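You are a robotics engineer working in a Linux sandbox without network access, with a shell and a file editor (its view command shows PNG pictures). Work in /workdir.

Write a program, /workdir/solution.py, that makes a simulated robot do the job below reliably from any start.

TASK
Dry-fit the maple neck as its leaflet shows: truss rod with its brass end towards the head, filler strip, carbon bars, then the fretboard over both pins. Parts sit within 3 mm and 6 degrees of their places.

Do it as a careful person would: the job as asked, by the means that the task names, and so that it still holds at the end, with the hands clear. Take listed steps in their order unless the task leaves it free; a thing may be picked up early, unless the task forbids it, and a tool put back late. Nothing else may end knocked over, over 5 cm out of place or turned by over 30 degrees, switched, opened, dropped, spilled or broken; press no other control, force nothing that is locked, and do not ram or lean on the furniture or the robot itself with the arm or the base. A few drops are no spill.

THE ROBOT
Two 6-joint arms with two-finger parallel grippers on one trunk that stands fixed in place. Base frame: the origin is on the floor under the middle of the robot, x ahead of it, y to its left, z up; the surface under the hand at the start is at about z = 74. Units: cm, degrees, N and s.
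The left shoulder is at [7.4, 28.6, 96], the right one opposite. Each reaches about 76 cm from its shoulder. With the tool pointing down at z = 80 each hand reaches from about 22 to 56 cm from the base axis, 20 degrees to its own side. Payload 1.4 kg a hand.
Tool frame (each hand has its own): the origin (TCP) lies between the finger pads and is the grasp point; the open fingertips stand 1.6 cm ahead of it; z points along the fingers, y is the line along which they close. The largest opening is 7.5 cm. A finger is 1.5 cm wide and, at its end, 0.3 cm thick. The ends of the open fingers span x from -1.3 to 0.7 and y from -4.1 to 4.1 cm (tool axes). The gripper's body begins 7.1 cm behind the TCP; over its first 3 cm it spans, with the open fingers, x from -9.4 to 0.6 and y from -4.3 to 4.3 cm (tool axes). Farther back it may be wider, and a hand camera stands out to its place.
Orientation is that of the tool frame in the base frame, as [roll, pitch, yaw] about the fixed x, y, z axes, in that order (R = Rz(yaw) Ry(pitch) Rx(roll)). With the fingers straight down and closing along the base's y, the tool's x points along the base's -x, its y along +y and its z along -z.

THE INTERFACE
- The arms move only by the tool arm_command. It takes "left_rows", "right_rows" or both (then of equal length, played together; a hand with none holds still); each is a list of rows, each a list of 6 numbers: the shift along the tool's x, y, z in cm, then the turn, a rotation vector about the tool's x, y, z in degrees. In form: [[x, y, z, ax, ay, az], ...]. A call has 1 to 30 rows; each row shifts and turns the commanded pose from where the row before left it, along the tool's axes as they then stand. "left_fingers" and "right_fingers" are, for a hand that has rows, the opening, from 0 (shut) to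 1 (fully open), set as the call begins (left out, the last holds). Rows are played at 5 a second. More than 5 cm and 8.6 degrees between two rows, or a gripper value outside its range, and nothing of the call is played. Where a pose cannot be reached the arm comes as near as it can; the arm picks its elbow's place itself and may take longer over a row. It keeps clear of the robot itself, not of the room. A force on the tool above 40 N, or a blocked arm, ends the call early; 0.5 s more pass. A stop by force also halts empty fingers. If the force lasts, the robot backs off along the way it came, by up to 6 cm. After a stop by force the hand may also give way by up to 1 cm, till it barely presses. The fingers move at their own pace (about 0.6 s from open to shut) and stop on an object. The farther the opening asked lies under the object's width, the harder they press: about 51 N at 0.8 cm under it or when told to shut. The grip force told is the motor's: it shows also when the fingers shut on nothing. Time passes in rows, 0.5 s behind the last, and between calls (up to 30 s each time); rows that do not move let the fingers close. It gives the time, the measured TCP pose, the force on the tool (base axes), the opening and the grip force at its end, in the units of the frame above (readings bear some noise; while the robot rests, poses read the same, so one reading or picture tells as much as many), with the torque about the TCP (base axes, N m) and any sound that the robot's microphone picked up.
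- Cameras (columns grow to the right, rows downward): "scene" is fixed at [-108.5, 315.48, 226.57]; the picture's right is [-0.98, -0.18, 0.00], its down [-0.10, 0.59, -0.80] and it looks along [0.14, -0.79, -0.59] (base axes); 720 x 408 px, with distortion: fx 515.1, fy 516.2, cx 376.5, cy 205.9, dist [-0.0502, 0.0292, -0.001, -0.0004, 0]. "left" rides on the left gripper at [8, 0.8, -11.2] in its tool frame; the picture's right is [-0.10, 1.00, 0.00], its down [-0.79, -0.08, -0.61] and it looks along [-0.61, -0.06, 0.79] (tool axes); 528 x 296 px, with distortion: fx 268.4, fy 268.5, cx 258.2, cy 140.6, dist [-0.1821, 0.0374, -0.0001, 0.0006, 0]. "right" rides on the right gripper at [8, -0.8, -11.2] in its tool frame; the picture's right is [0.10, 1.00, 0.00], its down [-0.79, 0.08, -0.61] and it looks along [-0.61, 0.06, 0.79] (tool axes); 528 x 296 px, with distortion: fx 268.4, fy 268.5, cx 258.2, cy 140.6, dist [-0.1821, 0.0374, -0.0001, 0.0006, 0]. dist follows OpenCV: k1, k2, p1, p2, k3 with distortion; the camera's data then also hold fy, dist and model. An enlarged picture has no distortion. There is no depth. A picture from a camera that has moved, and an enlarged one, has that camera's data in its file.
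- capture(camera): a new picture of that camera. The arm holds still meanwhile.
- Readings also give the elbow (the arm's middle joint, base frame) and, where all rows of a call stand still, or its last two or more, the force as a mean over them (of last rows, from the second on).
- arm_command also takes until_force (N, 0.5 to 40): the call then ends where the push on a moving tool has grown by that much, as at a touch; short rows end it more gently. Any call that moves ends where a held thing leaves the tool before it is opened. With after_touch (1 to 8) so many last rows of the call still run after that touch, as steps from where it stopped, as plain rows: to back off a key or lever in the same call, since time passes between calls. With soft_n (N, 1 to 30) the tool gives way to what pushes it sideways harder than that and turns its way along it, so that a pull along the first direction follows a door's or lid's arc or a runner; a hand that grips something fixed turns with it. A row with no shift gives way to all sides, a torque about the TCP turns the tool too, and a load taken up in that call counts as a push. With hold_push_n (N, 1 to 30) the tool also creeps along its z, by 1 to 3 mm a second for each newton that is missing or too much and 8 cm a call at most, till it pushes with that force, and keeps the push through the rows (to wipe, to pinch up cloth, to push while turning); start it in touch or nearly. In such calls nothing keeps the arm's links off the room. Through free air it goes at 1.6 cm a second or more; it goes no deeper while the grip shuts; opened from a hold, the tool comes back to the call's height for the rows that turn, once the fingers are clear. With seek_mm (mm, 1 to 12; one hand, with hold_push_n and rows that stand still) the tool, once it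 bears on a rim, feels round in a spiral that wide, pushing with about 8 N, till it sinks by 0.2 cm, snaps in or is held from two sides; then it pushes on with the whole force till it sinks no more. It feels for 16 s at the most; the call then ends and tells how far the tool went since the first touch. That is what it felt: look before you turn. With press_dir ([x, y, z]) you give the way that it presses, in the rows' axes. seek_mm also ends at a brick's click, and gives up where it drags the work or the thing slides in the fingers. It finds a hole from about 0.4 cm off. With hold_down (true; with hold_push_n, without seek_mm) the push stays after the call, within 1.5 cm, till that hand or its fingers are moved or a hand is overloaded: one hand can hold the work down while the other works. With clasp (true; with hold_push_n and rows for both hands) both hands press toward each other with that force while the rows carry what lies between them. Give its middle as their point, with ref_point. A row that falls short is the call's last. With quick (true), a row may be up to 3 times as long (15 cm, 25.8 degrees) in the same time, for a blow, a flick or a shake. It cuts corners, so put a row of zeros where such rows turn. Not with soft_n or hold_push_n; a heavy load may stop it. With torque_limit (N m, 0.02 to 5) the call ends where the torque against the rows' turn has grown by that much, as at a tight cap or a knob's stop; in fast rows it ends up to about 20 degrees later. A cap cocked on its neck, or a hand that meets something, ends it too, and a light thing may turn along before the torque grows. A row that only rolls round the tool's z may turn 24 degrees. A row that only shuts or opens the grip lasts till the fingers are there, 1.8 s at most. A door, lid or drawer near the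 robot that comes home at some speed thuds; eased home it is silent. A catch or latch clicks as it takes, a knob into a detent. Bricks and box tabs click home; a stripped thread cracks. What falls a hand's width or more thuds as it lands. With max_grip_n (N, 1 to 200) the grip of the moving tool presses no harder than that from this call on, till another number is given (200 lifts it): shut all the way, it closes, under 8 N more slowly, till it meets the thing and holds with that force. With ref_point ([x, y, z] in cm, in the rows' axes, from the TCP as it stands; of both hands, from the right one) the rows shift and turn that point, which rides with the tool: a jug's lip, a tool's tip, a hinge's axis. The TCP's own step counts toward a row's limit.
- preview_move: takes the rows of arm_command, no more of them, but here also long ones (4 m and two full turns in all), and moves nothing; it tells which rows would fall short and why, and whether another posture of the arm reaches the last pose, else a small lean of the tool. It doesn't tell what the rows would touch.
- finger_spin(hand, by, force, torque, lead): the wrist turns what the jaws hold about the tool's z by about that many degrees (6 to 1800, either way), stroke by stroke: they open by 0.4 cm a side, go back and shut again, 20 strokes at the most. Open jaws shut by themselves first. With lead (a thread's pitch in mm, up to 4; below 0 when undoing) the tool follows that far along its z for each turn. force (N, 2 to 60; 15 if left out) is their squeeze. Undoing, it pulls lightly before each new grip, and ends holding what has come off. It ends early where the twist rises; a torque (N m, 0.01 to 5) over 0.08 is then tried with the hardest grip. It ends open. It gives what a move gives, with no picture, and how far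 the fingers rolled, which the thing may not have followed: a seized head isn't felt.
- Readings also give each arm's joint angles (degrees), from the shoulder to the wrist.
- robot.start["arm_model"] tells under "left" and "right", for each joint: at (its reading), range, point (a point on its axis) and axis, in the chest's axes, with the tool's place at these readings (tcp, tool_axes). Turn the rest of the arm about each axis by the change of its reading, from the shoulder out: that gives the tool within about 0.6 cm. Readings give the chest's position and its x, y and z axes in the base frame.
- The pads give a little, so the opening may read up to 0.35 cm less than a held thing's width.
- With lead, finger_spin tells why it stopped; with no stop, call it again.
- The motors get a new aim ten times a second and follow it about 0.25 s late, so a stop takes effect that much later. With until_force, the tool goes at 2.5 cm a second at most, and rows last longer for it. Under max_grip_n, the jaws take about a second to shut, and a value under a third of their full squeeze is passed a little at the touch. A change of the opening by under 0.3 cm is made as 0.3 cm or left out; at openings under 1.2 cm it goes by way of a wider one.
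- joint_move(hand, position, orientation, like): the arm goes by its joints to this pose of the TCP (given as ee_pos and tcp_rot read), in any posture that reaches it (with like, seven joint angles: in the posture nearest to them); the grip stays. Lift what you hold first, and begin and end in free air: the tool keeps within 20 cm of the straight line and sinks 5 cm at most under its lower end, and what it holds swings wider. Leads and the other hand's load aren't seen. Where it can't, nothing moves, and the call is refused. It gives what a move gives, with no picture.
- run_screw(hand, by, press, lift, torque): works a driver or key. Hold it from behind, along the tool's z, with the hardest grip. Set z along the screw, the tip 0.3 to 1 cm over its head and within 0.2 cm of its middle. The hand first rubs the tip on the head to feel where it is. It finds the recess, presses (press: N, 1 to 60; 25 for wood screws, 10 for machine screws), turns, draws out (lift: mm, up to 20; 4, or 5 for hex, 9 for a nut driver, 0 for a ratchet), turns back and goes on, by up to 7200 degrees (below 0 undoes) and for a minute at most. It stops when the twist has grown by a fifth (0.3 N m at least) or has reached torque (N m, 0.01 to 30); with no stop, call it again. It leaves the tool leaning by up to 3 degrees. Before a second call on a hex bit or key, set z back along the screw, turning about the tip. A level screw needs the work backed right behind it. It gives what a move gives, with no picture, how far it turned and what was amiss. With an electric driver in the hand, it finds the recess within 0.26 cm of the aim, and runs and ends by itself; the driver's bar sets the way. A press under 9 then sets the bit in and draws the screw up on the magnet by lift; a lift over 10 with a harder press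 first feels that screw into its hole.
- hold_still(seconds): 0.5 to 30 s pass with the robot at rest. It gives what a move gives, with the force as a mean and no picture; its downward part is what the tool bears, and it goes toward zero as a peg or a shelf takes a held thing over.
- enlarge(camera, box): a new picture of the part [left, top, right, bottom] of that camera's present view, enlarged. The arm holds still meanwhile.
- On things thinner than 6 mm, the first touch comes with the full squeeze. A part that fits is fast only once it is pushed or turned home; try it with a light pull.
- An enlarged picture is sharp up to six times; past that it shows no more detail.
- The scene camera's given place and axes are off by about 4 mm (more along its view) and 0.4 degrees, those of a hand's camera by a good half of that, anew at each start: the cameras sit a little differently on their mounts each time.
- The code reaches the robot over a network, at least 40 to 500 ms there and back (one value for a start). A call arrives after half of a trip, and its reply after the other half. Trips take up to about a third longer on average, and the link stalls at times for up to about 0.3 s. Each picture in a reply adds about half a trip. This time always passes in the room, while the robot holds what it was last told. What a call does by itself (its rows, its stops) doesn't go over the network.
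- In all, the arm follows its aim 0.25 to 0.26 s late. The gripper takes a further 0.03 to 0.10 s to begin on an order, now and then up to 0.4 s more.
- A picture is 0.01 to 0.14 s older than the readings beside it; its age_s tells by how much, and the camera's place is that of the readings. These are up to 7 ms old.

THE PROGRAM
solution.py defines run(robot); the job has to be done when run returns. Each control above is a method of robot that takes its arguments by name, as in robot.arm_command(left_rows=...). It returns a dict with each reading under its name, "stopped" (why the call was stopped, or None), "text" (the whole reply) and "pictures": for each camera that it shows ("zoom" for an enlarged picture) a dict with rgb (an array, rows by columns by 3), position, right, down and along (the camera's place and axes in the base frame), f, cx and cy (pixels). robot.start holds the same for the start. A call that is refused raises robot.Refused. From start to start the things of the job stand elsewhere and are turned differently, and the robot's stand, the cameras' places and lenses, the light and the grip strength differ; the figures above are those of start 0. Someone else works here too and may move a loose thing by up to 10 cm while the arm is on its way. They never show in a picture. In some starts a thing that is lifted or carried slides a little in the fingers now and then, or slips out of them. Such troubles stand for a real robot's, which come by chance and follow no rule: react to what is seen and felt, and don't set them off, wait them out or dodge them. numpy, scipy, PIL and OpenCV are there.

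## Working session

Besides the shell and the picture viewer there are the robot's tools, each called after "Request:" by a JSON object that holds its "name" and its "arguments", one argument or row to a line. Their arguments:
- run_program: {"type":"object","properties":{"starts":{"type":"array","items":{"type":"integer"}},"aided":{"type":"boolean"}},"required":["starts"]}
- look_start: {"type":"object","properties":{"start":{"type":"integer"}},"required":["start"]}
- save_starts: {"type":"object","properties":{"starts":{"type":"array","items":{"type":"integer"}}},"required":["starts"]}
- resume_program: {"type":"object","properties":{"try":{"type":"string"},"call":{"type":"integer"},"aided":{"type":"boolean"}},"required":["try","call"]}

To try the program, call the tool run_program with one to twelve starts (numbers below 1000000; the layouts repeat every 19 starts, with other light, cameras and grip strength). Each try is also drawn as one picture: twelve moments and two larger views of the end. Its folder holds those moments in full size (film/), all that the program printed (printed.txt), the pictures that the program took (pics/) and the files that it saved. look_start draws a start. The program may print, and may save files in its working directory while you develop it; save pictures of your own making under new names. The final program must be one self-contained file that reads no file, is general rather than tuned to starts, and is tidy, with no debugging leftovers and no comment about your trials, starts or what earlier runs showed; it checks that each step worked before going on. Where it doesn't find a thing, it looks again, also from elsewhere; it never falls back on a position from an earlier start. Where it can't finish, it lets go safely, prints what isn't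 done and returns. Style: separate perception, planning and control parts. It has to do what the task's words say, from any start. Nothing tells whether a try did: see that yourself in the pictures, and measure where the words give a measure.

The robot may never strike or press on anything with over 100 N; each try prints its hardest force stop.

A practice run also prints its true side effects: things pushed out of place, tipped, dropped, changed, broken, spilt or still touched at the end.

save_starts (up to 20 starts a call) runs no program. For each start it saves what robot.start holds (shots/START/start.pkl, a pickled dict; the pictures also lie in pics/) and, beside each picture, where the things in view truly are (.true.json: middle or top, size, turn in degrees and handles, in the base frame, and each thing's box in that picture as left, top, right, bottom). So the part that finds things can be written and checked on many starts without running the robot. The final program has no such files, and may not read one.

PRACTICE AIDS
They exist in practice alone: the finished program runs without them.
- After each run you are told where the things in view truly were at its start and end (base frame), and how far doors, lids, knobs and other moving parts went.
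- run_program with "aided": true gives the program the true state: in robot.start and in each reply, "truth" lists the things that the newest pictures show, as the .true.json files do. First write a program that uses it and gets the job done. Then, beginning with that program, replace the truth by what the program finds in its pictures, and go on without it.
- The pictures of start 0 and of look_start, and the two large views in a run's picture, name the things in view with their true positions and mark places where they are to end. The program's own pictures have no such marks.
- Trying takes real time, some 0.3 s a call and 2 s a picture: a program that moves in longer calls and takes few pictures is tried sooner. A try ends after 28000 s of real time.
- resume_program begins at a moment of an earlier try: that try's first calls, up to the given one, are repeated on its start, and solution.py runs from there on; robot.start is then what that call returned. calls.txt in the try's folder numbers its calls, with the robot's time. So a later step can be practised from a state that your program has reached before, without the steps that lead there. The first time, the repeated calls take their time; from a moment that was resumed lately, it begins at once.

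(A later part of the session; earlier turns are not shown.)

```bash
cd /workdir; sed -n 1,300p dev/c9_job.py
```

```text
# ======================================================================================
# The job: one hand works on a part while the other hand's camera watches one of its ends
# ======================================================================================

class Handling:
    def __init__(self, scout, part, hand):
        self.scout, self.belief, self.planner, self.driver = scout, scout.belief, scout.planner, scout.driver
        self.neck, self.part, self.hand, self.watcher = scout.neck, part, hand, other(hand)
        self.end = 1  # the sign of the part's x at the watched end

    def face(self, pose):
        """Chooses the end that the watcher can reach best when the part has this pose."""
        shoulder = self.belief.arms[self.watcher].chain.points[0]
        self.end = int(np.sign(apply(inverse(pose), shoulder + 20 * X_AXIS)[0]))

    def post(self, hand, pose, end, others):
        """Brings this hand's camera to where it sees one end of the part aslant."""
        targets = apply(pose, end * (self.part.length / 2 - np.array([[1], [-2], [-5], [6], [11]])) * X_AXIS)
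        bearings = heading(pose) + (end < 0) * np.pi + rad([70, -70])
        elevation = 50 if self.part.kind == "board" else 40
        return self.driver.travel_to_any(hand, self.planner.viewpoints(hand, targets, bearings, others, 23, elevation))

    def watch(self, hand, end, span):
        """An enlarged picture of one end of the part."""
        return self.scout.look(hand, [self.part], apply(self.belief.pose(self.part), self.part.end_patch(end, span)))[0]

    def peek(self):
        """An enlarged picture of the part at the fingers, from the working hand."""
        tool = inverse(self.belief.pose(self.part)) @ self.belief.tool(self.hand)
        points = [(tool[0, 3] + np.sign(tool[0, 0]) * x, y, 0) for x in (0, 2, 4, 5.5) for y in (-3.6, 3.6)]
        return self.scout.look(self.hand, [self.part], apply(self.belief.pose(self.part), points))[0]

    def look_closely(self):
        """Measures the part with both cameras, first widely, then closely; tells whether it was there."""
        verdicts = [self.scout.look(hand, [self.part])[0] for hand in (self.watcher, self.hand)]
        verdicts.append(self.watch(self.watcher, self.end, 8))
        say('see', verdicts)
        return any(verdicts) and verdicts[-1] not in (ABSENT, ENDLESS)

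    def check_hold(self):
        if not self.belief.in_fingers(self.hand, self.part):
            raise Trouble(f"the {self.part.name} is not in the fingers")

    def lose(self):
        self.belief.forget(self.part)
        raise Trouble(f"the {self.part.name} is no longer where it was")


class Reaching(Handling):
    """Brings the fingers to a pose in the frame of a part that lies at rest."""

    def arrive(self, goal, opening):
        belief, planner, part, hand = self.belief, self.planner, self.part, self.hand
        over = planner.over(hand, belief.pose(part) @ goal, 6)
        self.driver.travel(hand, over, opening)
        self.face(belief.pose(part))
        self.post(self.watcher, belief.pose(part), self.end, np.array([over, planner.over(hand, belief.pose(part) @ goal, 0)]))
        belief.loosen(part, (0.3, 0.1, 0.02, 0.3, 0.03, 0.3))
        roll = roll_of(belief.pose(part))
        if part.disturbed:
            self.scout.look(self.watcher)
            self.scout.look(hand)
            self.scout.find_roll(part)
        if not self.look_closely():
            self.lose()
        if abs(roll_of(belief.pose(part)) - roll) > rad(12):
            raise Trouble(f"the {part.name} lies otherwise than it seemed")

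    def miss(self, goal):
        """How far the fingertips are from their goal, in the part's axes."""
        tool = inverse(self.belief.pose(self.part)) @ self.belief.tool(self.hand)
        return apply(tool, TIP_Z * Z_AXIS) - apply(goal, TIP_Z * Z_AXIS)

    def reach_down(self, goal, opening, within):
        """Stops short till the fingers are sure to pass the part.

        The joints stick, so each try ends a little elsewhere; the later ones are judged more mildly.
        """
        belief, part, hand, height = self.belief, self.part, self.hand, 1.5
        for mildness in np.linspace(0.85, 2.1, 9):
            self.driver.approach(hand, self.planner.over(hand, belief.pose(part) @ goal, height), opening)
            if not self.peek():
                self.lose()
            miss = rotation(roll_of(belief.pose(part)) * X_AXIS) @ self.miss(goal)
            say('grasp miss', miss)
            if (np.abs(miss) < mildness * np.array(within)).all():
                return
            height = 0 if abs(miss[1]) < 2 * mildness * within[1] else 1.5
        raise Trouble(f"the fingers did not get to the {part.name}")

    def push(self, shift):
        """Moves the fingers straight on by so much in the part's axes."""
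        shifts = np.outer([0.5, 1], self.belief.pose(self.part)[:3, :3] @ shift)
        path = self.planner.posture(self.hand, pose_of(np.eye(3), shifts) @ self.belief.tool(self.hand))
        self.driver.step_by(self.hand, path - self.belief.joints(self.hand))


class Swing(Reaching):
    """Pulls one side of the board nearer with the shut fingers."""

    def run(self, point, hook, swung):
        belief, part, hand, far = self.belief, self.part, self.hand, np.sign(point[1])
        self.arrive(hook, 0)
        self.reach_down(hook, 0, (0.8, 0.3, 0.25))
        for gap in (HOOK_GAP + far * self.miss(hook)[1], 0.1, 0.1):
            pull = far * (point[1] - apply(inverse(belief.pose(part)) @ swung, (*point, 0))[1])
            if pull < 0.3:
                break
            self.push(-far * (pull + gap) * Y_AXIS)
            belief.put(part, swung, (0.5, 0.5, 0.03, 0.5, 0.05, 2))
            if not self.look_closely():
                self.lose()
            say('swung', pull, (inverse(swung) @ belief.pose(part))[:3, 3], np.degrees(turn_of(inverse(swung) @ belief.pose(part))))
        self.driver.lift(hand, 5)


class Nudge(Reaching):
    """Shifts a strip that lies too far along its channel. The fingers go by the neck, as the strip hardly shows."""

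    def __init__(self, scout, strip):
        super().__init__(scout, scout.neck, HANDS[0])
        self.strip = strip

    def lose(self):
        raise Trouble("the neck does not show")

    def come_down(self, place, asides, opening, within):
        self.hand, goal = self.planner.choose_touch(self.strip.seat * (1, 1, 0) + place, asides)
        if self.hand is None:
            raise Trouble(f"the {self.strip.name} is out of reach")
        self.watcher = other(self.hand)
        self.arrive(goal, FULL_GAP)
        self.reach_down(goal, opening, within)
        return goal

    def draw(self, end):
        """Pinches an end that rests on the wood beyond the channel, and draws it back till it can drop in."""
        opening = self.strip.width + OPENING
        goal = self.come_down((end * (self.strip.length / 2 - 4.5), 0, 0), [0], opening, (0.5, 0.25, 0.1))
        self.driver.fingers(self.hand, 0)
        say('pinched', self.belief.arms[self.hand].gap, self.miss(goal))
        self.push(-1.5 * end * X_AXIS)
        say('drawn', self.belief.arms[self.hand].gap, self.miss(goal))
        self.driver.relax(self.hand)
        self.driver.fingers(self.hand, opening)
        self.driver.lift(self.hand, 6)

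    def poke(self, slide):
        """One open finger dips into the pocket at the head, and pushes the filler toward the heel."""
        aside = FULL_GAP / 2 + 0.17
        goal = self.come_down((self.strip.length / 2 + slide + 1.3, 0, -0.36), (-aside, aside), FULL_GAP, (0.3, 0.14, 0.1))
        for gap in (0.4 + self.miss(goal)[0], *[0] * 6):
            say('poke %.2f' % slide, self.miss(goal))
            self.push(-self.miss(goal) * (0, 1, 1) - (gap + 0.8 * slide) * X_AXIS)
            self.peek()
            self.watch(self.watcher, self.end, 8)
            slide = self.scout.slide_in_channel(self.watcher, self.strip, self.end)
            if not slide > 0.12:
                break
        say('poke %.2f' % slide, self.miss(goal))
        self.push(0.5 * X_AXIS + 0.2 * Z_AXIS)
        self.driver.lift(self.hand, 6)


class Pick(Reaching):
    def run(self, grip, righting):
        belief, driver, part, hand = self.belief, self.driver, self.part, self.hand
        self.arrive(righting @ grip, FULL_GAP)
        if part.kind == "rod" and self.scout.shows_brass(self.watcher, part, self.end) == (self.end < 0):
            turned = belief.pose(part) @ turned_about(SLEEVE_X * X_AXIS, rotation(np.pi * Z_AXIS))
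            belief.put(part, turned, (0.3, 0.2, 0.03, 0.5, 0.05, 0.5))
            raise Trouble("the truss rod lies the other way round")
        if abs(roll_of(belief.pose(part))) > rad(78):
            raise Trouble(f"the {part.name} lies on its side")
        leaning = abs(roll_of(righting))
        goal = righting @ raised(grip, -min(0.5 * leaning, 0.2))  # the pads have to get under a leaning strip's corner
        self.reach_down(goal, part.width + OPENING + leaning, (0.5, 0.2 - 0.1 * leaning, 0.15 * part.height))
        driver.fingers(hand, 0)
        say('gap', belief.arms[hand].gap)
        self.check_hold()
        if belief.arms[hand].gap > 1.14 * part.width:
            raise Trouble(f"the {part.name} is caught by its corners")
        part.anchor = part.anchor @ righting
        belief.loosen(part, (0, 0, 0.3 * leaning, 0, 0, 0))
        self.take_hold()
        self.peek()
        driver.lift_part(part, 6)
        self.check_hold()
        belief.loosen(part, (0.1, 0.02, 0.05, 0.5, 1.0, 0.3))
        self.peek()
        self.look_closely()
        say(part.name, 'in hand', belief.arms[hand].gap, (inverse(belief.local(part)) @ inverse(grip))[:3, 3], np.degrees(turn_of(belief.local(part) @ grip)))

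    def take_hold(self):
        """The part now rides with the hand; a strip is squared up between the pads."""
        belief, part = self.belief, self.part
        belief.loosen(part, (0.08, 0.3, 0.06, 4, 0.3, 2))
        belief.hand_over(part, self.hand)
        if part.kind != "board":
            closing = belief.local(part)[1]  # the tool's y in the part's axes, and the part's offset along it
            rates = np.zeros((3, len(belief.state)))
            rates[:, part.slot] = np.eye(6)[[1, 3, 5]]
            surprise = np.sign(closing[1]) * np.array([-closing[3], closing[2], -closing[0]])
            belief.learn(rates, surprise, (0.03, rad(0.4), rad(0.3)))


class Placing(Handling):
    """Sets a held part down on the neck aslant, one end first. It is steered by that end and by its middle.

    A strip's middle is where the fingers hold it.
    """

    # How closely the leading end (x, y, z) and the middle (y, z) have to follow a step.
    ENTERING = (0.3, 0.06, 0.2, 0.1, 0.8)
    POISED = (0.06, 0.08, 0.2, 0.08, 0.3)
    SINKING = (0.1, 0.1, 0.15, 0.1, 0.1)
    ZIGZAG = np.array([1, -1, 1, -1, 1, -1, 0.5, 0])

    def __init__(self, scout, part):
        super().__init__(scout, part, part.holder)
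        self.face(self.belief.pose(self.neck))
        self.lead = self.end if part.kind in ("bar", "board") else -1  # the middle channel has a wall at the heel only
        ends = (PINS if part.kind == "board" else part.axis(2))[::-self.lead]
        middle = ends.mean(axis=0) if part.kind == "board" else apply(inverse(self.belief.local(part)), TIP_Z * Z_AXIS) * X_AXIS
        self.marks = np.array([ends[0], middle, ends[1]]) - part.height * Z_AXIS

    def standing(self):
        """For the underside's leading end, middle and other end: the offset from its place, and the height over the neck."""
        pose = inverse(self.belief.pose(self.neck)) @ self.belief.pose(self.part)
        return apply(pose, self.marks) - (self.marks + self.part.seat) * (1, 1, 0)

    def off(self, where):
        """The shift that is still needed to get to where: the leading end's x, y, z and the middle's y, z."""
        return where - self.standing().ravel()[[0, 1, 2, 4, 5]]

    def slanted(self, where):
        """The part's pose when it has got to where."""
        x, _, end, y, middle = where
        pitch = (middle - end) / (self.marks[0, 0] - self.marks[1, 0])
        shift = (*self.part.seat[:2] + (x, y), middle + pitch * self.marks[1, 0])
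        return self.belief.pose(self.neck) @ frame(shift, pitch * Y_AXIS) @ frame(self.part.height * Z_AXIS)

    def posture_for(self, where, height=0):
        return self.planner.over(self.hand, self.slanted(where) @ inverse(self.belief.local(self.part)), height)

    def tips_below(self):
        """How far the lowest fingertip reaches below the part's underside."""
        half = self.belief.arms[self.hand].gap / 2
        tips = apply(inverse(self.belief.local(self.part)), [(x, y, TIP_Z) for x in TIP_X for y in (-half, half)])
        return -tips[:, 2].min() - self.part.height

    def measure(self):
        self.check_hold()
        verdicts = [self.peek(), self.watch(self.watcher, self.end, 14)]
        if ABSENT in verdicts:
            self.belief.loosen(self.part, (0.8, 0.05, 0.2, 1, 3, 0.5))
            self.look_closely()
            verdicts = [self.peek(), self.watch(self.watcher, self.end, 14)]
        say(caller(), ''.join('-' if v is None else 'nesW'[v] for v in verdicts), self.standing().ravel())
        if not any(verdicts):
            raise Trouble(f"the {self.part.name} does not show in the fingers")

    def carry(self, where):
        """Brings the part over its place, and the watcher beside it."""
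        dipped = np.subtract(where, (0, 0, 1.5, 0, 0))
        postures = np.array([self.posture_for(where, 3.5), self.posture_for(where), self.posture_for(dipped)])
        self.driver.travel(self.hand, postures[0])
        self.check_hold()
        self.post(self.watcher, self.slanted(where), self.end, postures)
        self.belief.loosen(self.part, (0.3, 0.02, 0.05, 0.5, 1.0, 0.2))
        self.look_closely()

    def hover(self, where):
        for _ in range(4):
            self.driver.approach(self.hand, self.posture_for(where))
            self.measure()
            if (np.abs(self.off(where)) < (0.35, 0.35, 0.45, 0.25, 0.35)).all():
                break

    def steer(self, shift, tolerance, sways=np.zeros((1, 5))):
        """Shifts the leading end and the middle by so much, with these sways on the way."""
        points = apply(self.belief.pose(self.part), self.marks[:2])
        onward = self.planner.small_step(self.hand, points, shift, tolerance)
        aside = [self.planner.small_step(self.hand, points, sway, tolerance, True) for sway in sways]
        self.driver.step_by(self.hand, np.outer(np.linspace(0, 1, len(sways) + 1)[1:], onward) + aside)
        self.belief.loosen(self.part, (0.08, 0.01, 0.04, 0.3, 0.4, 0.1))
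        self.measure()

    def settle(self, where, tolerance, within):
        """Steers toward where till the part is within so much of it, and tells whether it got there."""
        for _ in range(4):
            if (np.abs(self.off(where)) < within).all():
                break
            self.steer(self.off(where), tolerance)
        return (np.abs(self.off(where)) < within).all()

    def withdraw(self):
        self.driver.lift(self.hand, 2.5)
```

```bash
cd /workdir; sed -n 300,570p dev/c9_job.py
```

```text
        self.driver.lift(self.hand, 2.5)
        self.belief.loosen(self.part, (0.1, 0.01, 0.05, 0.3, 1.0, 0.1))
        self.measure()

    def let_go(self):
        self.driver.relax(self.hand)
        self.belief.hand_over(self.part, None)
        self.driver.fingers(self.hand, min(self.belief.arms[self.hand].gap + 0.9 + 0.2 * self.part.width, FULL_GAP))
        self.driver.lift(self.hand, 6)
        self.driver.fingers(self.hand, FULL_GAP)

    def give_up(self):
        """Lays the part on the neck as well as it can."""
        where = (0, 0.7, 0.3, 0.7, 0.3)
        with contextlib.suppress(Trouble):
            self.driver.travel(self.hand, self.posture_for(where, 3.5))
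            self.driver.approach(self.hand, self.posture_for(where))
        self.let_go()


class StripPlacing(Placing):
    def run(self):
        where = np.array([-0.45 * self.lead, 0, 0.65, 0, 1.0])
        self.carry(where)
        for width in (0.2, 0.3, 0.4):
            self.hover(where)
            if self.enter(where, width) and self.butt() and self.sink():
                return self.let_go()
            tell('retry', self.part.kind)
            self.withdraw()
        raise Trouble(f"the {self.part.name} did not go into its channel")

    def enter(self, where, width):
        """Dips the leading end into the channel, short of the channel's end. Swaying, it finds the gap."""
        self.settle(where - (0, 0, 0.3, 0, 0), self.ENTERING, (0.45, 0.12, 0.4, 0.15, 1))
        self.steer(self.off(where - (0, 0, 1.15, 0, 0.3)), self.ENTERING, np.outer(self.ZIGZAG, (0, width, 0, 0, 0)))
        return self.standing()[0, 2] < -0.25

    def butt(self):
        """The rod and the bars fill their channels, so they are pushed against the wall at their leading end."""
        if self.part.kind == "filler":
            return True
        where = (0.35 * self.lead, 0, -0.65, 0, self.tips_below() + 0.8)
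        for _ in range(4):
            self.steer(self.off(where) * (1, 0, 1, 1, 1), self.POISED)
            along, _, end = self.standing()[0]
            if end > -0.1 or self.lead * along > 0:
                break
        return end < -0.1

    def sink(self):
        """Lowers the strip till the fingertips stand on the neck. Its leading end stays down and guides the rest in.

        The wrist levels the strip even if the shoulder sticks, so no step is longer than that end is deep.
        """
        filler = self.part.kind == "filler"
        for leeway in np.linspace(0.11, 0.19, 9):
            deepest = self.tips_below()
            (along, _, end), (_, _, middle), (_, _, far) = self.standing()
            if end > -0.03:
                break
            down, astray = middle < min(deepest + 0.2, -0.04), filler and abs(along) > leeway
            if down and not astray and far < (0.15 if filler else -0.1):
                return True
            end_goal = np.clip(1.5 * deepest, -0.6, -0.22) if down and not astray else -0.6
            # Friction holds a strip back while the fingertips stand on the neck, so they come up to shift it.
            shift = self.off((0, 0, end_goal, 0, deepest + (0.4 if astray else -0.15)))
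            shift[:2] = shift[0] if filler else 0.12 * self.lead, 0
            shift[4] = max(shift[4], min(end + 0.15, -0.15))
            self.steer(shift, self.SINKING)
        return False

    def inspect(self):
        """Whether the strip lies in its channel, which of its ends stand out, and how far it has slid toward the head."""
        scout, part, pose = self.scout, self.part, self.belief.pose(self.neck) @ frame(self.part.seat)
        self.belief.put(part, pose, (0.1, 0.03, 0.03, 1, 0.1, 0.1))
        scout.look(self.hand)
        there, proud, slides = scout.shows_in_channel(self.hand, part), [], []
        for hand, end in ((self.watcher, self.end), (self.hand, -self.end)):
            self.post(hand, pose, end, self.belief.joints(other(hand)))
            scout.look(hand)
            self.watch(hand, end, 6)
            there |= scout.shows_in_channel(hand, part)
            proud += [] if scout.lies_flush(hand, part) else [end]
            slides += [scout.slide_in_channel(hand, part, end)] if part.kind == "filler" else []
        tell(part.kind, self.hand[0], 'there', there, 'proud', proud, np.array(slides))
        return there, proud, 0 if np.isnan(slides).all() else np.nanmean(slides)

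    def check(self):
        """Whether the strip that has left the fingers lies in its place, or can be nudged there."""
        self.part.fitted = True
        there, proud, slide = self.inspect()
        for leeway in (0.18, 0.18, 0.22):
            if there and len(proud) == 1:
                Nudge(self.scout, self.part).draw(proud[0])
            elif there and not proud and slide > leeway:
                Nudge(self.scout, self.part).poke(slide)
            else:
                break
            there, proud, slide = self.inspect()
        if not there or proud or slide > 0.3:
            self.belief.forget(self.part)
        return self.part.fitted


class BoardPlacing(Placing):
    ON_PIN = PIN_HEIGHT - 0.25   # an end that has got lower than this has its pin in its hole
    OFF_PIN = PIN_HEIGHT - 0.16  # and has it there till it is higher than this

    def run(self):
        if self.tips_below() > 0.15:
            return self.set_down()
        above = np.array([0, 0, PIN_HEIGHT + 0.55, 0, PIN_HEIGHT + 0.8])
        self.carry(above)
        self.driver.approach(self.hand, self.posture_for(above, 1.2))  # the arm learns how far the load draws it down
        for short, width in ((0.25, 0.15), (0.12, 0.25), (0.35, 0.25), (0.18, 0.35)):
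            where = above - (short * self.lead, 0, 0, 0, 0)
            self.hover(where)
            if self.first_pin(where, width) and self.second_pin():
                return self.let_go()
            tell('retry board')
            self.withdraw()
        raise Trouble("the fretboard did not go over its pins")

    def first_pin(self, where, width):
        """Lowers the leading end on its pin, short of the hole. Pressed down it slides on, and swaying it finds the hole."""
        self.settle(where - (0, 0, 0.3, 0, 0), (0.07, 0.05, 0.2, 0.1, 0.6), (0.12, 0.1, 0.25, 0.2, 1))
        sways = np.outer(np.r_[self.ZIGZAG[:4], self.ZIGZAG], (0, width, 0, 0, 0))
        shift = self.off(where - (0, 0, where[2] + 0.1, 0, 0.3))
        for _ in range(3):
            self.steer(shift, (0.08, 0.06, 0.15, 0.15, 0.6), sways)
            if self.standing()[0, 2] < self.ON_PIN:
                return True
            shift = self.off(where * (0, 0, 0, 0, 0.8)) * (1, 1, 0, 1, 1) - (0, 0, 0.15, 0, 0)
        return False

    def second_pin(self):
        """Swings the board about the first pin while its other end comes down."""
        for width in (0.12, 0.2, 0.25):
            self.settle((0, 0, 0.1, 0, 0.7), self.POISED, (1, 1, 1, 0.06, 0.5))
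            if self.standing()[0, 2] > self.OFF_PIN:
                break
            self.steer(self.off((0, 0, -0.1, 0, -0.15)) * (0, 0, 1, 1, 1), self.SINKING, np.outer(self.ZIGZAG, (0, 0, 0, width, 0)))
            if (self.standing()[::2, 2] < (self.OFF_PIN, self.ON_PIN)).all():
                return True
        return False

    def set_down(self):
        """Lays the board on the neck beside its place, on one pin and overhanging, to be gripped anew."""
        y = -0.5 * self.planner.outward()
        x = 2.2 * np.sign(PINS[np.argmax(y * PINS[:, 1]), 0])
        self.carry((x, y, 1.6, y, 1.6))
        self.hover((x, y, 1.6, y, 1.6))
        for _ in range(3):
            self.steer(self.off((x, y, 0.1, y, 0.1)), self.SINKING)
            if self.standing()[1, 2] < PIN_HEIGHT:
                break
        self.let_go()

    def check(self):
        """Whether the board that has left the fingers lies on the neck with both pins in its holes."""
        if self.part.anchor is None:
            return False
        self.belief.loosen(self.part, (0.1, 0.1, 0.2, 2, 0.5, 0.3))
        seen = self.look_closely()
        if self.post(self.hand, self.belief.pose(self.part), -self.end, self.belief.joints(self.watcher)):
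            self.scout.look(self.hand, [self.part])
            self.watch(self.hand, -self.end, 8)
        tell('left', seen, self.standing().ravel())
        return seen and np.abs(self.standing()).max() < 0.25


class Fitter:
    ATTEMPTS = 10

    def __init__(self, robot):
        self.neck = Body("neck", "neck", neck_shape(), (NECK_LENGTH, 5.35, NECK_HEIGHT))
        filler, bar = (40.6, 0.6, 0.6), (37.0, 0.5, 0.95)
        self.parts = [
            Body("truss rod", "rod", rod_shape(), (43.3, 0.62, 0.95), (1.2, 0, -0.65), 0.4),
            Body("filler strip", "filler", strip_shape(*filler), filler, (-0.08, 0, -0.05), 0.23),
            Body("first carbon bar", "bar", strip_shape(*bar), bar, (0, SIDE_CHANNEL_Y, -0.05), 0.38),
            Body("second carbon bar", "bar", strip_shape(*bar), bar, (0, -SIDE_CHANNEL_Y, -0.05), 0.38),
            Body("fretboard", "board", board_shape(), (NECK_LENGTH, 5.25, 0.6), (0, 0, 0.6), 0.52, -0.95)]
        self.belief = Belief(robot.start, [self.neck, *self.parts])
        self.planner = Planner(self.belief, self.neck)
        self.driver = Driver(robot, self.belief, self.planner)
        self.scout = Scout(self.belief, self.planner, self.driver, self.neck)
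        self.swung = False

    def fetch(self, part):
        if part.anchor is None:
            self.scout.find(part)
        if part.kind == "board":
            self.swing(part)
        pose = self.belief.pose(part)
        righting = self.planner.righting(part, pose)
        _, hand, grip = self.planner.choose_grip(part, pose @ righting)
        if hand is None:
            self.belief.forget(part)
            raise Trouble(f"the {part.name} is out of reach")
        say(part.name, hand, self.belief.pose(part)[:3, 3], 'grip', grip[:3, 3], np.degrees(turn_of(grip @ inverse(frame(turn=pointing_down(np.pi * (grip[0, 0] > 0)))))))
        Pick(self.scout, part, hand).run(grip, righting)

    def swing(self, board):
        """Draws the board nearer, once, if it lies far away."""
        point, swung = (None, None) if self.swung else self.planner.choose_swing(board)
        hand, hook = self.planner.choose_hook(board, point) if point else (None, None)
        if hand:
            say('swing', hand, self.belief.pose(board)[:3, 3], (inverse(self.belief.pose(self.neck)) @ self.belief.pose(board))[:3, 3], swung[:3, 3])
            Swing(self.scout, board, hand).run(point, hook, swung)
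            self.swung = True

    def recover(self, part):
        """After a trouble the hands get clear of the things. A part that has left the fingers has to be found anew."""
        part.disturbed = True
        if part.holder and not self.belief.in_fingers(part.holder, part):
            self.belief.forget(part)
        for hand in HANDS:
            if self.belief.tool(hand)[2, 3] < TABLE_Z + NECK_HEIGHT + 5:
                with contextlib.suppress(Trouble):
                    if part.holder == hand:
                        self.driver.lift_part(part, 4)
                    else:
                        self.driver.fingers(hand, min(self.belief.arms[hand].gap + 1.2, FULL_GAP))
                        self.driver.lift(hand, 6)
        if part.anchor is None:
            self.stand_back()

    def stand_back(self):
        for hand in sorted(HANDS, key=lambda hand: -self.belief.tool(hand)[2, 3]):
            with contextlib.suppress(Trouble):
                self.driver.make_way(hand, self.belief.joints(other(hand)))

    def fit(self, part):
        placing, reason = None, "it did not stay in its place"
        for _ in range(self.ATTEMPTS):
            try:
                if placing is None:
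                    if part.holder is None:
                        self.fetch(part)
                    placing = (BoardPlacing if part.kind == "board" else StripPlacing)(self.scout, part)
                if part.holder:
                    placing.run()
                if placing.check():
                    return
                placing = None
            except Trouble as trouble:
                tell('TROUBLE', trouble)
                reason = trouble
                self.recover(part)
        if part.holder:
            Placing(self.scout, part).give_up()
        raise Trouble(reason)

    def run(self):
        remaining = list(self.parts)
        try:
            self.scout.find_neck()
            while remaining:
                self.fit(remaining[0])
                remaining.pop(0)
        except Trouble as trouble:
            print(f"Not fitted: {', '.join(part.name for part in remaining)} ({trouble}).")
        self.stand_back()


def run(robot):
    Fitter(robot).run()
```

```bash
cd /workdir; cat dev/c7_control.py; cat dev/c4_belief.py
```

```text
# ======================================================================================
# Control: moving the arms and taking pictures
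# ======================================================================================

class Trouble(Exception):
    """A step did not work."""


class Driver:
    LAG = rad([0.3, 0.8, 0.42, 0.4, 0.58, 0.5])      # how far friction keeps each motor behind its command
    RUN_UP = rad([0.7, 1.0, 1.0, -1.0, 0.8, 0.8])     # a joint that always arrives this way always lags alike

    def __init__(self, robot, belief, planner):
        self.robot, self.belief, self.planner = robot, belief, planner
        self.command = {hand: belief.arms[hand].motors for hand in HANDS}
        self.goal = dict(self.command)
        self.droop = {hand: np.zeros(6) for hand in HANDS}  # what is added to the goal to get there
        self.bias = {hand: np.zeros(6) for hand in HANDS}   # how far the last precise move ended from its goal

    # ---- rows

    def play(self, hand, commands, **options):
        """Sends one row for each of these commanded postures."""
        for first in range(0, len(commands), 30):
            postures = np.array([self.command[hand], *commands[first:first + 30]])
            poses = self.belief.arms[hand].chain.forward(postures)
            steps = inverse(poses[:-1]) @ poses[1:]
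            rows = np.c_[steps[:, :3, 3], np.degrees(turn_of(steps))].tolist()
            try:
                reply = self.robot.arm_command(**{hand + "_rows": rows}, **options)
            except self.robot.Refused as refusal:
                self.goal[hand] = self.belief.joints(hand)
                raise Trouble(f"a move of the {hand} arm was refused: {refusal}") from refusal
            self.belief.read(reply)
            self.command[hand] = postures[-1]
            if reply["stopped"] or "out of reach" in reply["text"]:
                self.planner.guard_gap += 0.8 * ("meet the other arm" in reply["text"])
                self.rebase(hand, reply)
                raise Trouble(f"the {hand} arm did not finish a move: {reply['stopped'] or 'out of reach'}")
        return reply

    def rebase(self, hand, reply):
        """After a move that was cut short, the command is set to where the arm is."""
        arm = self.belief.arms[hand]
        self.command[hand] = self.goal[hand] = arm.motors
        self.droop[hand], self.bias[hand], arm.side = np.zeros((3, 6))
        self.belief.shake(hand, 0, 2)
        try:
            self.belief.read(self.robot.joint_move(hand=hand, position=reply[hand + "_ee_pos"],
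                                                   orientation=reply[hand + "_tcp_rot"], like=reply[hand + "_joint angles"]))
        except self.robot.Refused:
            pass

    def follow(self, hand, postures, speed, opening=None, give=1.8):
        """Goes through the postures at about this speed (cm/s), leading each joint by its lag and its slack.

        The tool may end this far (give) from its goal, and a little farther with a load.
        """
        if np.isnan(postures).any():
            raise Trouble(f"the {hand} arm cannot reach far enough")
        arm = self.belief.arms[hand]
        commands = [self.command[hand]]
        for goal in postures:
            way = goal - self.goal[hand]
            arm.side = np.where(np.abs(way) > rad(0.04), np.sign(way), arm.side)
            end = goal + self.droop[hand] + (self.LAG + self.belief.state[arm.slack]) * arm.side
            start = commands[-1] + 0.8 * (end - way - commands[-1])  # the lead comes first, so that all joints start together
            poses = arm.chain.forward(np.linspace(start, end, 9))
            steps = inverse(poses[:-1]) @ poses[1:]
            length = 8 * np.linalg.norm([steps[:, :3, 3], 30 * turn_of(steps)], axis=2).max()
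            count = 2 + int(5 * length / speed)
            commands += list(start + np.outer(1 - np.cos(np.pi * np.arange(1, count + 1) / count), end - start) / 2)
            self.goal[hand] = goal
        options = {} if opening is None else {hand + "_fingers": opening / FULL_GAP}
        reply = self.play(hand, commands[1:] + commands[-1:], **options)
        short = inverse(arm.chain.forward(arm.motors)) @ arm.chain.forward(self.goal[hand])
        if max(np.linalg.norm(short[:3, 3]), 25 * np.linalg.norm(turn_of(short))) > give + bool(self.belief.held(hand)):
            self.rebase(hand, reply)
            raise Trouble(f"the {hand} arm was held back")

    def fingers(self, hand, opening):
        self.play(hand, [self.command[hand]] * 3, **{hand + "_fingers": opening / FULL_GAP})

    # ---- moves

    def travel(self, hand, joints, opening=None):
        """A move through free air; the other arm first gets out of the way if it has to."""
        route = self.planner.route(hand, joints)
        if route is None and not self.belief.held(other(hand)):
            self.make_way(other(hand), np.linspace(self.belief.joints(hand), joints, 6)[2:])
            route = self.planner.route(hand, joints)
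        if route is None:
            raise Trouble(f"the {hand} arm has no free way")
        self.follow(hand, route, 14, opening)

    def travel_to_any(self, hand, postures):
        """Goes to the first of these postures to which the way is free, and tells whether there was one."""
        for joints in postures[:25]:
            route = self.planner.route(hand, joints)
            if route is not None:
                self.follow(hand, route, 14, FULL_GAP)
                return True
        return False

    def make_way(self, hand, others):
        self.travel_to_any(hand, self.planner.out_of_the_way(hand, others))

    def approach(self, hand, joints, opening=None):
        """A precise move through free air, by way of a run-up. What is left of the error is made up the next time."""
        self.follow(hand, [joints - self.RUN_UP, joints], 4, opening)
        error = self.belief.joints(hand) - joints
        made_up = 0.5 * np.clip(error, -rad(1), rad(1))
        self.droop[hand] -= made_up
        self.goal[hand], self.bias[hand] = joints + made_up, error - made_up

    def lift(self, hand, height, opening=None):
        tool = self.belief.tool(hand)
        self.follow(hand, [self.planner.over(hand, tool, height)], 4, opening)

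    def lift_part(self, part, height):
        """Lifts a held part; one that lies under the trunk's beam is first drawn out from there."""
        hand, points = part.holder, apply(self.belief.pose(part), part.axis())
        tool, ahead = self.belief.tool(hand), BEAM_FRONT + 2.5 - points[:, 0].min()
        if ahead > 0 and points[:, 2].min() < BEAM.corners[:, 2].min():
            shifts = [(0, 0, 1.8), (ahead, 0, 2.2), (ahead, 0, height)]
            self.follow(hand, [self.planner.over(hand, frame(shift) @ tool, 0) for shift in shifts], 4)
        else:
            self.lift(hand, height)

    def step_by(self, hand, turns):
        """Goes through small joint turns. The arm may touch things meanwhile.

        The turns count from where each joint is; but one that was held back and is to go on keeps some of its lead.
        """
        stray, last = self.belief.joints(hand) - self.goal[hand] - self.bias[hand], turns[-1]
        pressing = (np.sign(last) == self.belief.arms[hand].side) & (stray * last < 0)
        kept = np.where(np.abs(last) < rad(0.04), stray, pressing * np.clip(stray, -rad(1.2), rad(1.2)))
        self.goal[hand] = self.goal[hand] + stray - kept
        self.follow(hand, self.goal[hand] + np.array(turns), 2.5, give=3)

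    def relax(self, hand):
        """Takes the command back to where the arm is, so that it presses on nothing."""
        self.goal[hand] = self.belief.joints(hand) - self.bias[hand]
        self.play(hand, list(np.linspace(self.command[hand], self.goal[hand] + self.droop[hand], 4)[1:]))

    # ---- pictures

    def shoot(self, control, hand, name, **options):
        try:
            return self.belief.take(hand, control(camera=hand, **options)["pictures"][name])
        except self.robot.Refused as refusal:
            raise Trouble(f"a picture of the {hand} camera was refused: {refusal}") from refusal

    def capture(self, hand):
        return self.shoot(self.robot.capture, hand, hand)

    def enlarge(self, hand, points):
        """A picture of the part of the view that holds these points; None if none of them is in view."""
        whole = self.belief.arms[hand].lens
        pixels = whole.project(apply(inverse(self.belief.camera(hand)), points))
        pixels = pixels[whole.contains(pixels)]
        if not len(pixels):
            return None
        low, high = pixels.min(axis=0), pixels.max(axis=0)
        size = whole.size * np.clip(((high - low + 12) / whole.size).max(), 1 / 5, 0.9)
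        corner = np.clip((low + high - size) / 2, 0, whole.size - size)
        return self.shoot(self.robot.enlarge, hand, "zoom", box=[int(value) for value in (*corner, *(corner + size))])


# ======================================================================================
# Perception 2: one estimate (a Kalman filter) of the arms' errors and the things' poses
# ======================================================================================

# What a picture shows of a thing: nothing; long edges, but no end where one should be; long edges only; an end too.
ABSENT, ENDLESS, SIDES, WHOLE = range(4)


class Body:
    """A rigid thing. Its pose is anchor, in its holder's tool axes or the base's, changed by a twist of the state."""

    def __init__(self, name, kind, shape, size=(0, 0, 0), seat=(0, 0, 0), depth=0.0, balance=0.0):
        self.name, self.kind, self.shape = name, kind, shape
        self.length, self.width, self.height = size
        self.seat = np.array(seat, float)  # where its origin belongs, in the neck's axes
        self.depth = depth                 # how far the fingertips reach down its sides
        self.balance = balance             # the x of its centre of mass
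        self.anchor, self.holder, self.slot = None, None, None
        self.fitted = False
        self.disturbed = False             # something has gone wrong with it, so it may lie anyhow
        self.last_place = None             # where it was when it got lost

    def axis(self, count=15):
        return np.linspace(-0.5, 0.5, count)[:, None] * self.length * X_AXIS

    def end_patch(self, end, span):
        """Points round one end of the body, and so far along it."""
        return np.array([(end * (self.length / 2 - x), y, 0) for x in np.linspace(-2.5, span, 8) for y in (-3.2, 3.2)])


class ArmState:
    """What the robot reports of one arm, and where its errors lie in the state."""

    SIZE = 30

    def __init__(self, start, hand, first):
        self.hand, self.chain = hand, Chain(start, hand)
        self.offsets, self.sag, self.play, self.slack, self.mount = (
            slice(k, k + 6) for k in range(first, first + self.SIZE, 6))
        self.side = np.zeros(6)  # the way that each joint last turned
        self.read(start)
        self.picture = self.lens = Picture(start["pictures"][hand])
        self.told_mount = inverse(self.told) @ self.picture.told_pose
        self.tips = Body("fingertips", "fingertips", fingertip_shape())
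        self.tips.anchor, self.tips.holder = np.eye(4), hand

    def read(self, reply):
        turn = Rotation.from_euler("xyz", reply[self.hand + "_tcp_rot"], degrees=True).as_matrix()
        self.told = frame(reply[self.hand + "_ee_pos"], turn)
        self.motors = rad(reply[self.hand + "_joint angles"])[Chain.MOVING]
        self.gap = reply[self.hand + "_finger_gap"]


class Belief:
    OFFSET = rad([2.0, 1.5, 1.5, 3.0, 3.0, 3.0])        # joint zero errors
    SAG = rad([0.0, 0.17, 0.1, 0.3, 0.5, 0.0])          # bending for each N m of weight
    SAG_DOUBT = rad([0.01, 0.15, 0.2, 0.5, 1.0, 0.3])
    SLACK = rad([0.2, 0, 0, 0, 0.03, 0.03])             # how far a link stays behind its motor
    SLACK_DOUBT = rad([0.08, 0.01, 0.01, 0.01, 0.08, 0.08])
    PLAY = rad([0.13, 0.08, 0.1, 0.15, 0.15, 0.18])     # the part that changes from move to move
    MOUNT = np.r_[0.2, 0.2, 0.3, rad([0.3] * 3)]

    def __init__(self, start, bodies):
        self.arms = {hand: ArmState(start, hand, ArmState.SIZE * k) for k, hand in enumerate(HANDS)}
        self.bodies = bodies
        for k, body in enumerate(bodies):
            body.slot = slice(2 * ArmState.SIZE + 6 * k, 2 * ArmState.SIZE + 6 * k + 6)
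        self.state = np.zeros(bodies[-1].slot.stop)
        self.spread = np.eye(len(self.state))
        for arm in self.arms.values():
            self.state[arm.sag], self.state[arm.slack] = self.SAG, self.SLACK
            for slot, doubt in ((arm.offsets, self.OFFSET), (arm.sag, self.SAG_DOUBT), (arm.play, self.PLAY),
                                (arm.slack, self.SLACK_DOUBT), (arm.mount, self.MOUNT)):
                self.spread[slot, slot] = np.diag(doubt ** 2)

    def saved(self):
        return self.state.copy(), self.spread.copy()

    def restore(self, saved):
        self.state, self.spread = (values.copy() for values in saved)

    # ---- the arms

    def read(self, reply):
        for arm in self.arms.values():
            before = arm.motors
            arm.read(reply)
            self.shake(arm.hand, np.exp(-np.abs(arm.motors - before).max() / rad(3)))

    def shake(self, hand, kept, scale=1):
        """Keeps only this share of what is known of the arm's play."""
        play = self.arms[hand].play
        self.state[play] *= kept
        self.spread[play] *= kept
        self.spread[:, play] *= kept
        self.spread[play, play] += np.diag((1 - kept ** 2) * (scale * self.PLAY) ** 2)

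    def joints(self, hand):
        """The arm's posture: the motors' readings without the slack."""
        arm = self.arms[hand]
        return arm.motors - self.state[arm.slack] * arm.side

    def true_joints(self, hand, joints=None):
        arm = self.arms[hand]
        joints = self.joints(hand) if joints is None else joints
        return joints + self.state[arm.offsets] + self.state[arm.play] + self.state[arm.sag] * arm.chain.weight_torques(joints)

    def tool(self, hand):
        arm = self.arms[hand]
        true, read = arm.chain.forward(np.array([self.true_joints(hand), arm.motors]))
        return true @ inverse(read) @ arm.told

    def mount(self, hand):
        arm = self.arms[hand]
        return arm.told_mount @ frame(*self.state[arm.mount].reshape(2, 3))

    def camera(self, hand):
        return self.tool(hand) @ self.mount(hand)

    def tool_rates(self, hand):
        """The twist of the tool, about the base's origin, for each entry of the state."""
        arm = self.arms[hand]
        rates, twists = np.zeros((6, len(self.state))), arm.chain.twists(self.true_joints(hand))
        rates[:, arm.offsets] = rates[:, arm.play] = twists
        rates[:, arm.sag] = twists * arm.chain.weight_torques(arm.motors)
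        rates[:, arm.slack] = -twists * arm.side
        return rates

    # ---- the things

    def local(self, body):
        return body.anchor @ frame(*self.state[body.slot].reshape(2, 3)) if body.slot else body.anchor

    def pose(self, body):
        return self.tool(body.holder) @ self.local(body) if body.holder else self.local(body)

    def body_rates(self, body):
        rates = self.tool_rates(body.holder) if body.holder else np.zeros((6, len(self.state)))
        if body.slot:
            rates[:, body.slot] += adjoint(self.pose(body))
        return rates

    def held(self, hand):
        return [body for body in self.bodies if body.holder == hand]

    def in_fingers(self, hand, body):
        return self.arms[hand].gap > 0.95 * body.width - 0.3

    def put(self, body, pose, doubt):
        """Forgets what was known of the body; it is now thought to lie at pose."""
        body.anchor, body.holder = pose, None
        self.state[body.slot] = self.spread[body.slot] = self.spread[:, body.slot] = 0
        self.loosen(body, doubt)

    def forget(self, body):
        if body.anchor is not None:
            body.last_place = self.pose(body)[:3, 3]
        body.anchor, body.holder, body.fitted, body.disturbed = None, None, False, True

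    def loosen(self, body, doubt):
        """The body may have moved by about so many cm along and degrees round its own axes. A held strip cannot roll."""
        free = (1, 1, 1, body.holder is None or body.kind == "board", 1, 1)
        self.spread[body.slot, body.slot] += np.diag((np.r_[doubt[:3], rad(doubt[3:])] * free) ** 2 + 1e-10)

    def hand_over(self, body, holder):
        """From now on the body moves with this hand, or (None) stays where it is."""
        pose, rates = self.pose(body), self.body_rates(body)
        change = np.eye(len(self.state))
        change[body.slot] = adjoint(inverse(pose)) @ (rates - self.tool_rates(holder) if holder else rates)
        self.spread = change @ self.spread @ change.T
        body.anchor, body.holder = inverse(self.tool(holder)) @ pose if holder else pose, holder
        self.state[body.slot] = 0

    def learn(self, rates, surprise, doubt):
        """Takes in a measurement that is linear in the state."""
        gain = self.spread @ rates.T @ np.linalg.inv(rates @ self.spread @ rates.T + np.diag(np.square(doubt)))
        self.state = self.state + gain @ surprise
        self.spread = self.spread - gain @ rates @ self.spread

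    # ---- pictures

    def take(self, hand, data):
        arm = self.arms[hand]
        arm.picture = Picture(data)
        arm.told = arm.picture.told_pose @ inverse(arm.told_mount)
        return arm.picture

    def recall(self, shots):
        """Goes through (hand, picture) pairs taken since the last move, making each that hand's last picture."""
        for hand, picture in shots:
            if picture is not None:
                self.arms[hand].picture = picture
                yield hand

    def hider(self, hand, bodies=()):
        """A test of which points, in the axes of this hand's camera, are covered by the robot or by these things."""
        camera = self.camera(hand)
        solids = [(self.pose(body), solid, 0.03) for body in bodies for solid in body.shape.solids]
        solids.append((np.eye(4), BEAM, 0.5))
        for arm in self.arms.values():
            tool, margin = self.tool(arm.hand), 0.15 if arm.hand == hand else 0.4
            solids.append((tool, GRIPPER_BODY, margin))
            solids += [(tool @ frame(side * arm.gap / 2 * Y_AXIS), solid, margin)
                       for side in FINGERS for solid in FINGERS[side]]
        solids = [(inverse(pose) @ camera, solid, margin) for pose, solid, margin in solids]

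        balls = np.concatenate([arm.chain.balls(self.true_joints(arm.hand))[:12 if arm.hand == hand else 17]
                                for arm in self.arms.values()])
        centres = apply(inverse(camera), balls[:, :3])

        def hidden(points):
            nearest = np.clip(unit(points) @ centres.T, 0, np.linalg.norm(points, axis=1, keepdims=True))
            by_arms = ((centres ** 2).sum(axis=1) - 2 * nearest * (unit(points) @ centres.T) + nearest ** 2 < balls[:, 3] ** 2)
            by_solids = [solid.blocks(pose[:3, 3], apply(pose, points), margin) for pose, solid, margin in solids]
            return by_arms.any(axis=1) | np.any(by_solids, axis=0)
        return hidden

    def relative(self, hand, body):
        """The body's pose in the camera's axes, and its twist there for each entry of the state."""
        pose, camera = self.pose(body), self.camera(hand)
        rates = self.body_rates(body) - self.tool_rates(hand)
        rates[:, self.arms[hand].mount] -= adjoint(camera)
        return inverse(camera) @ pose, adjoint(inverse(pose)) @ rates

    def match(self, hand, body, slide=0.0):
        """Seeks the body's edges in the hand's last picture, as far out as it is in doubt."""
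        pose, rates = self.relative(hand, body)
        spread = rates @ self.spread @ rates.T + np.diag([slide ** 2, 0, 0, 0, 0, 0]) + 1e-9 * np.eye(6)
        others = [other for other in self.bodies if other is not body and other.anchor is not None and not other.fitted]
        hidden = self.hider(hand, others) if body.slot else lambda points: np.zeros(len(points), bool)
        return fit_shape(self.arms[hand].picture, body.shape, pose, spread, hidden)[1]

    def absorb(self, hand, body, samples):
        """Corrects the estimate by matched edges."""
        before = self.state
        for round_ in range(5):
            pose, rates = self.relative(hand, body)
            miss = samples.found - samples.offsets_at(pose)
            weights = samples.weights / (1 + (miss / (2 * samples.error)) ** 2) if round_ > 1 else samples.weights
            moves = samples.rates_at(pose)
            information = samples.information(weights, moves)
            wanted = moves.T @ (weights * samples.share / samples.error ** 2 * miss)
            gain = self.spread @ rates.T @ np.linalg.inv(np.eye(6) + information @ rates @ self.spread @ rates.T)
            self.state = before + gain @ (wanted + information @ rates @ (self.state - before))
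        self.spread = self.spread - gain @ information @ rates @ self.spread
        self.spread = (self.spread + self.spread.T) / 2
        # A large correction spoils the linear picture of what has been measured before; that counts as more play.
        jolt = max(np.abs(self.state - before)[arm.offsets].max() for arm in self.arms.values())
        for arm in self.arms.values():
            self.spread[arm.play, arm.play] += (0.15 * jolt) ** 2 * np.eye(6)

    def observe(self, hand, body, enough):
        """Fits the body in the hand's last picture, and tells what of it is there; None if it is out of view."""
        samples = self.match(hand, body)
        if samples is None:
            return None
        if samples.quality < enough:
            return ABSENT
        if body.kind != "neck" and samples.end_quality < 0.7:
            slid = self.match(hand, body, 1.0)
            if slid is not None and slid.quality >= enough and slid.end_quality > max(0.55, samples.end_quality + 0.2):
                self.loosen(body, (1.0, 0, 0, 0, 0, 0))
                samples = slid
        if samples.end_quality < 0.5:
            samples.weights = samples.weights * samples.long
        self.absorb(hand, body, samples)
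        return SIDES if np.isnan(samples.end_quality) else WHOLE if samples.end_quality >= 0.5 else ENDLESS
```

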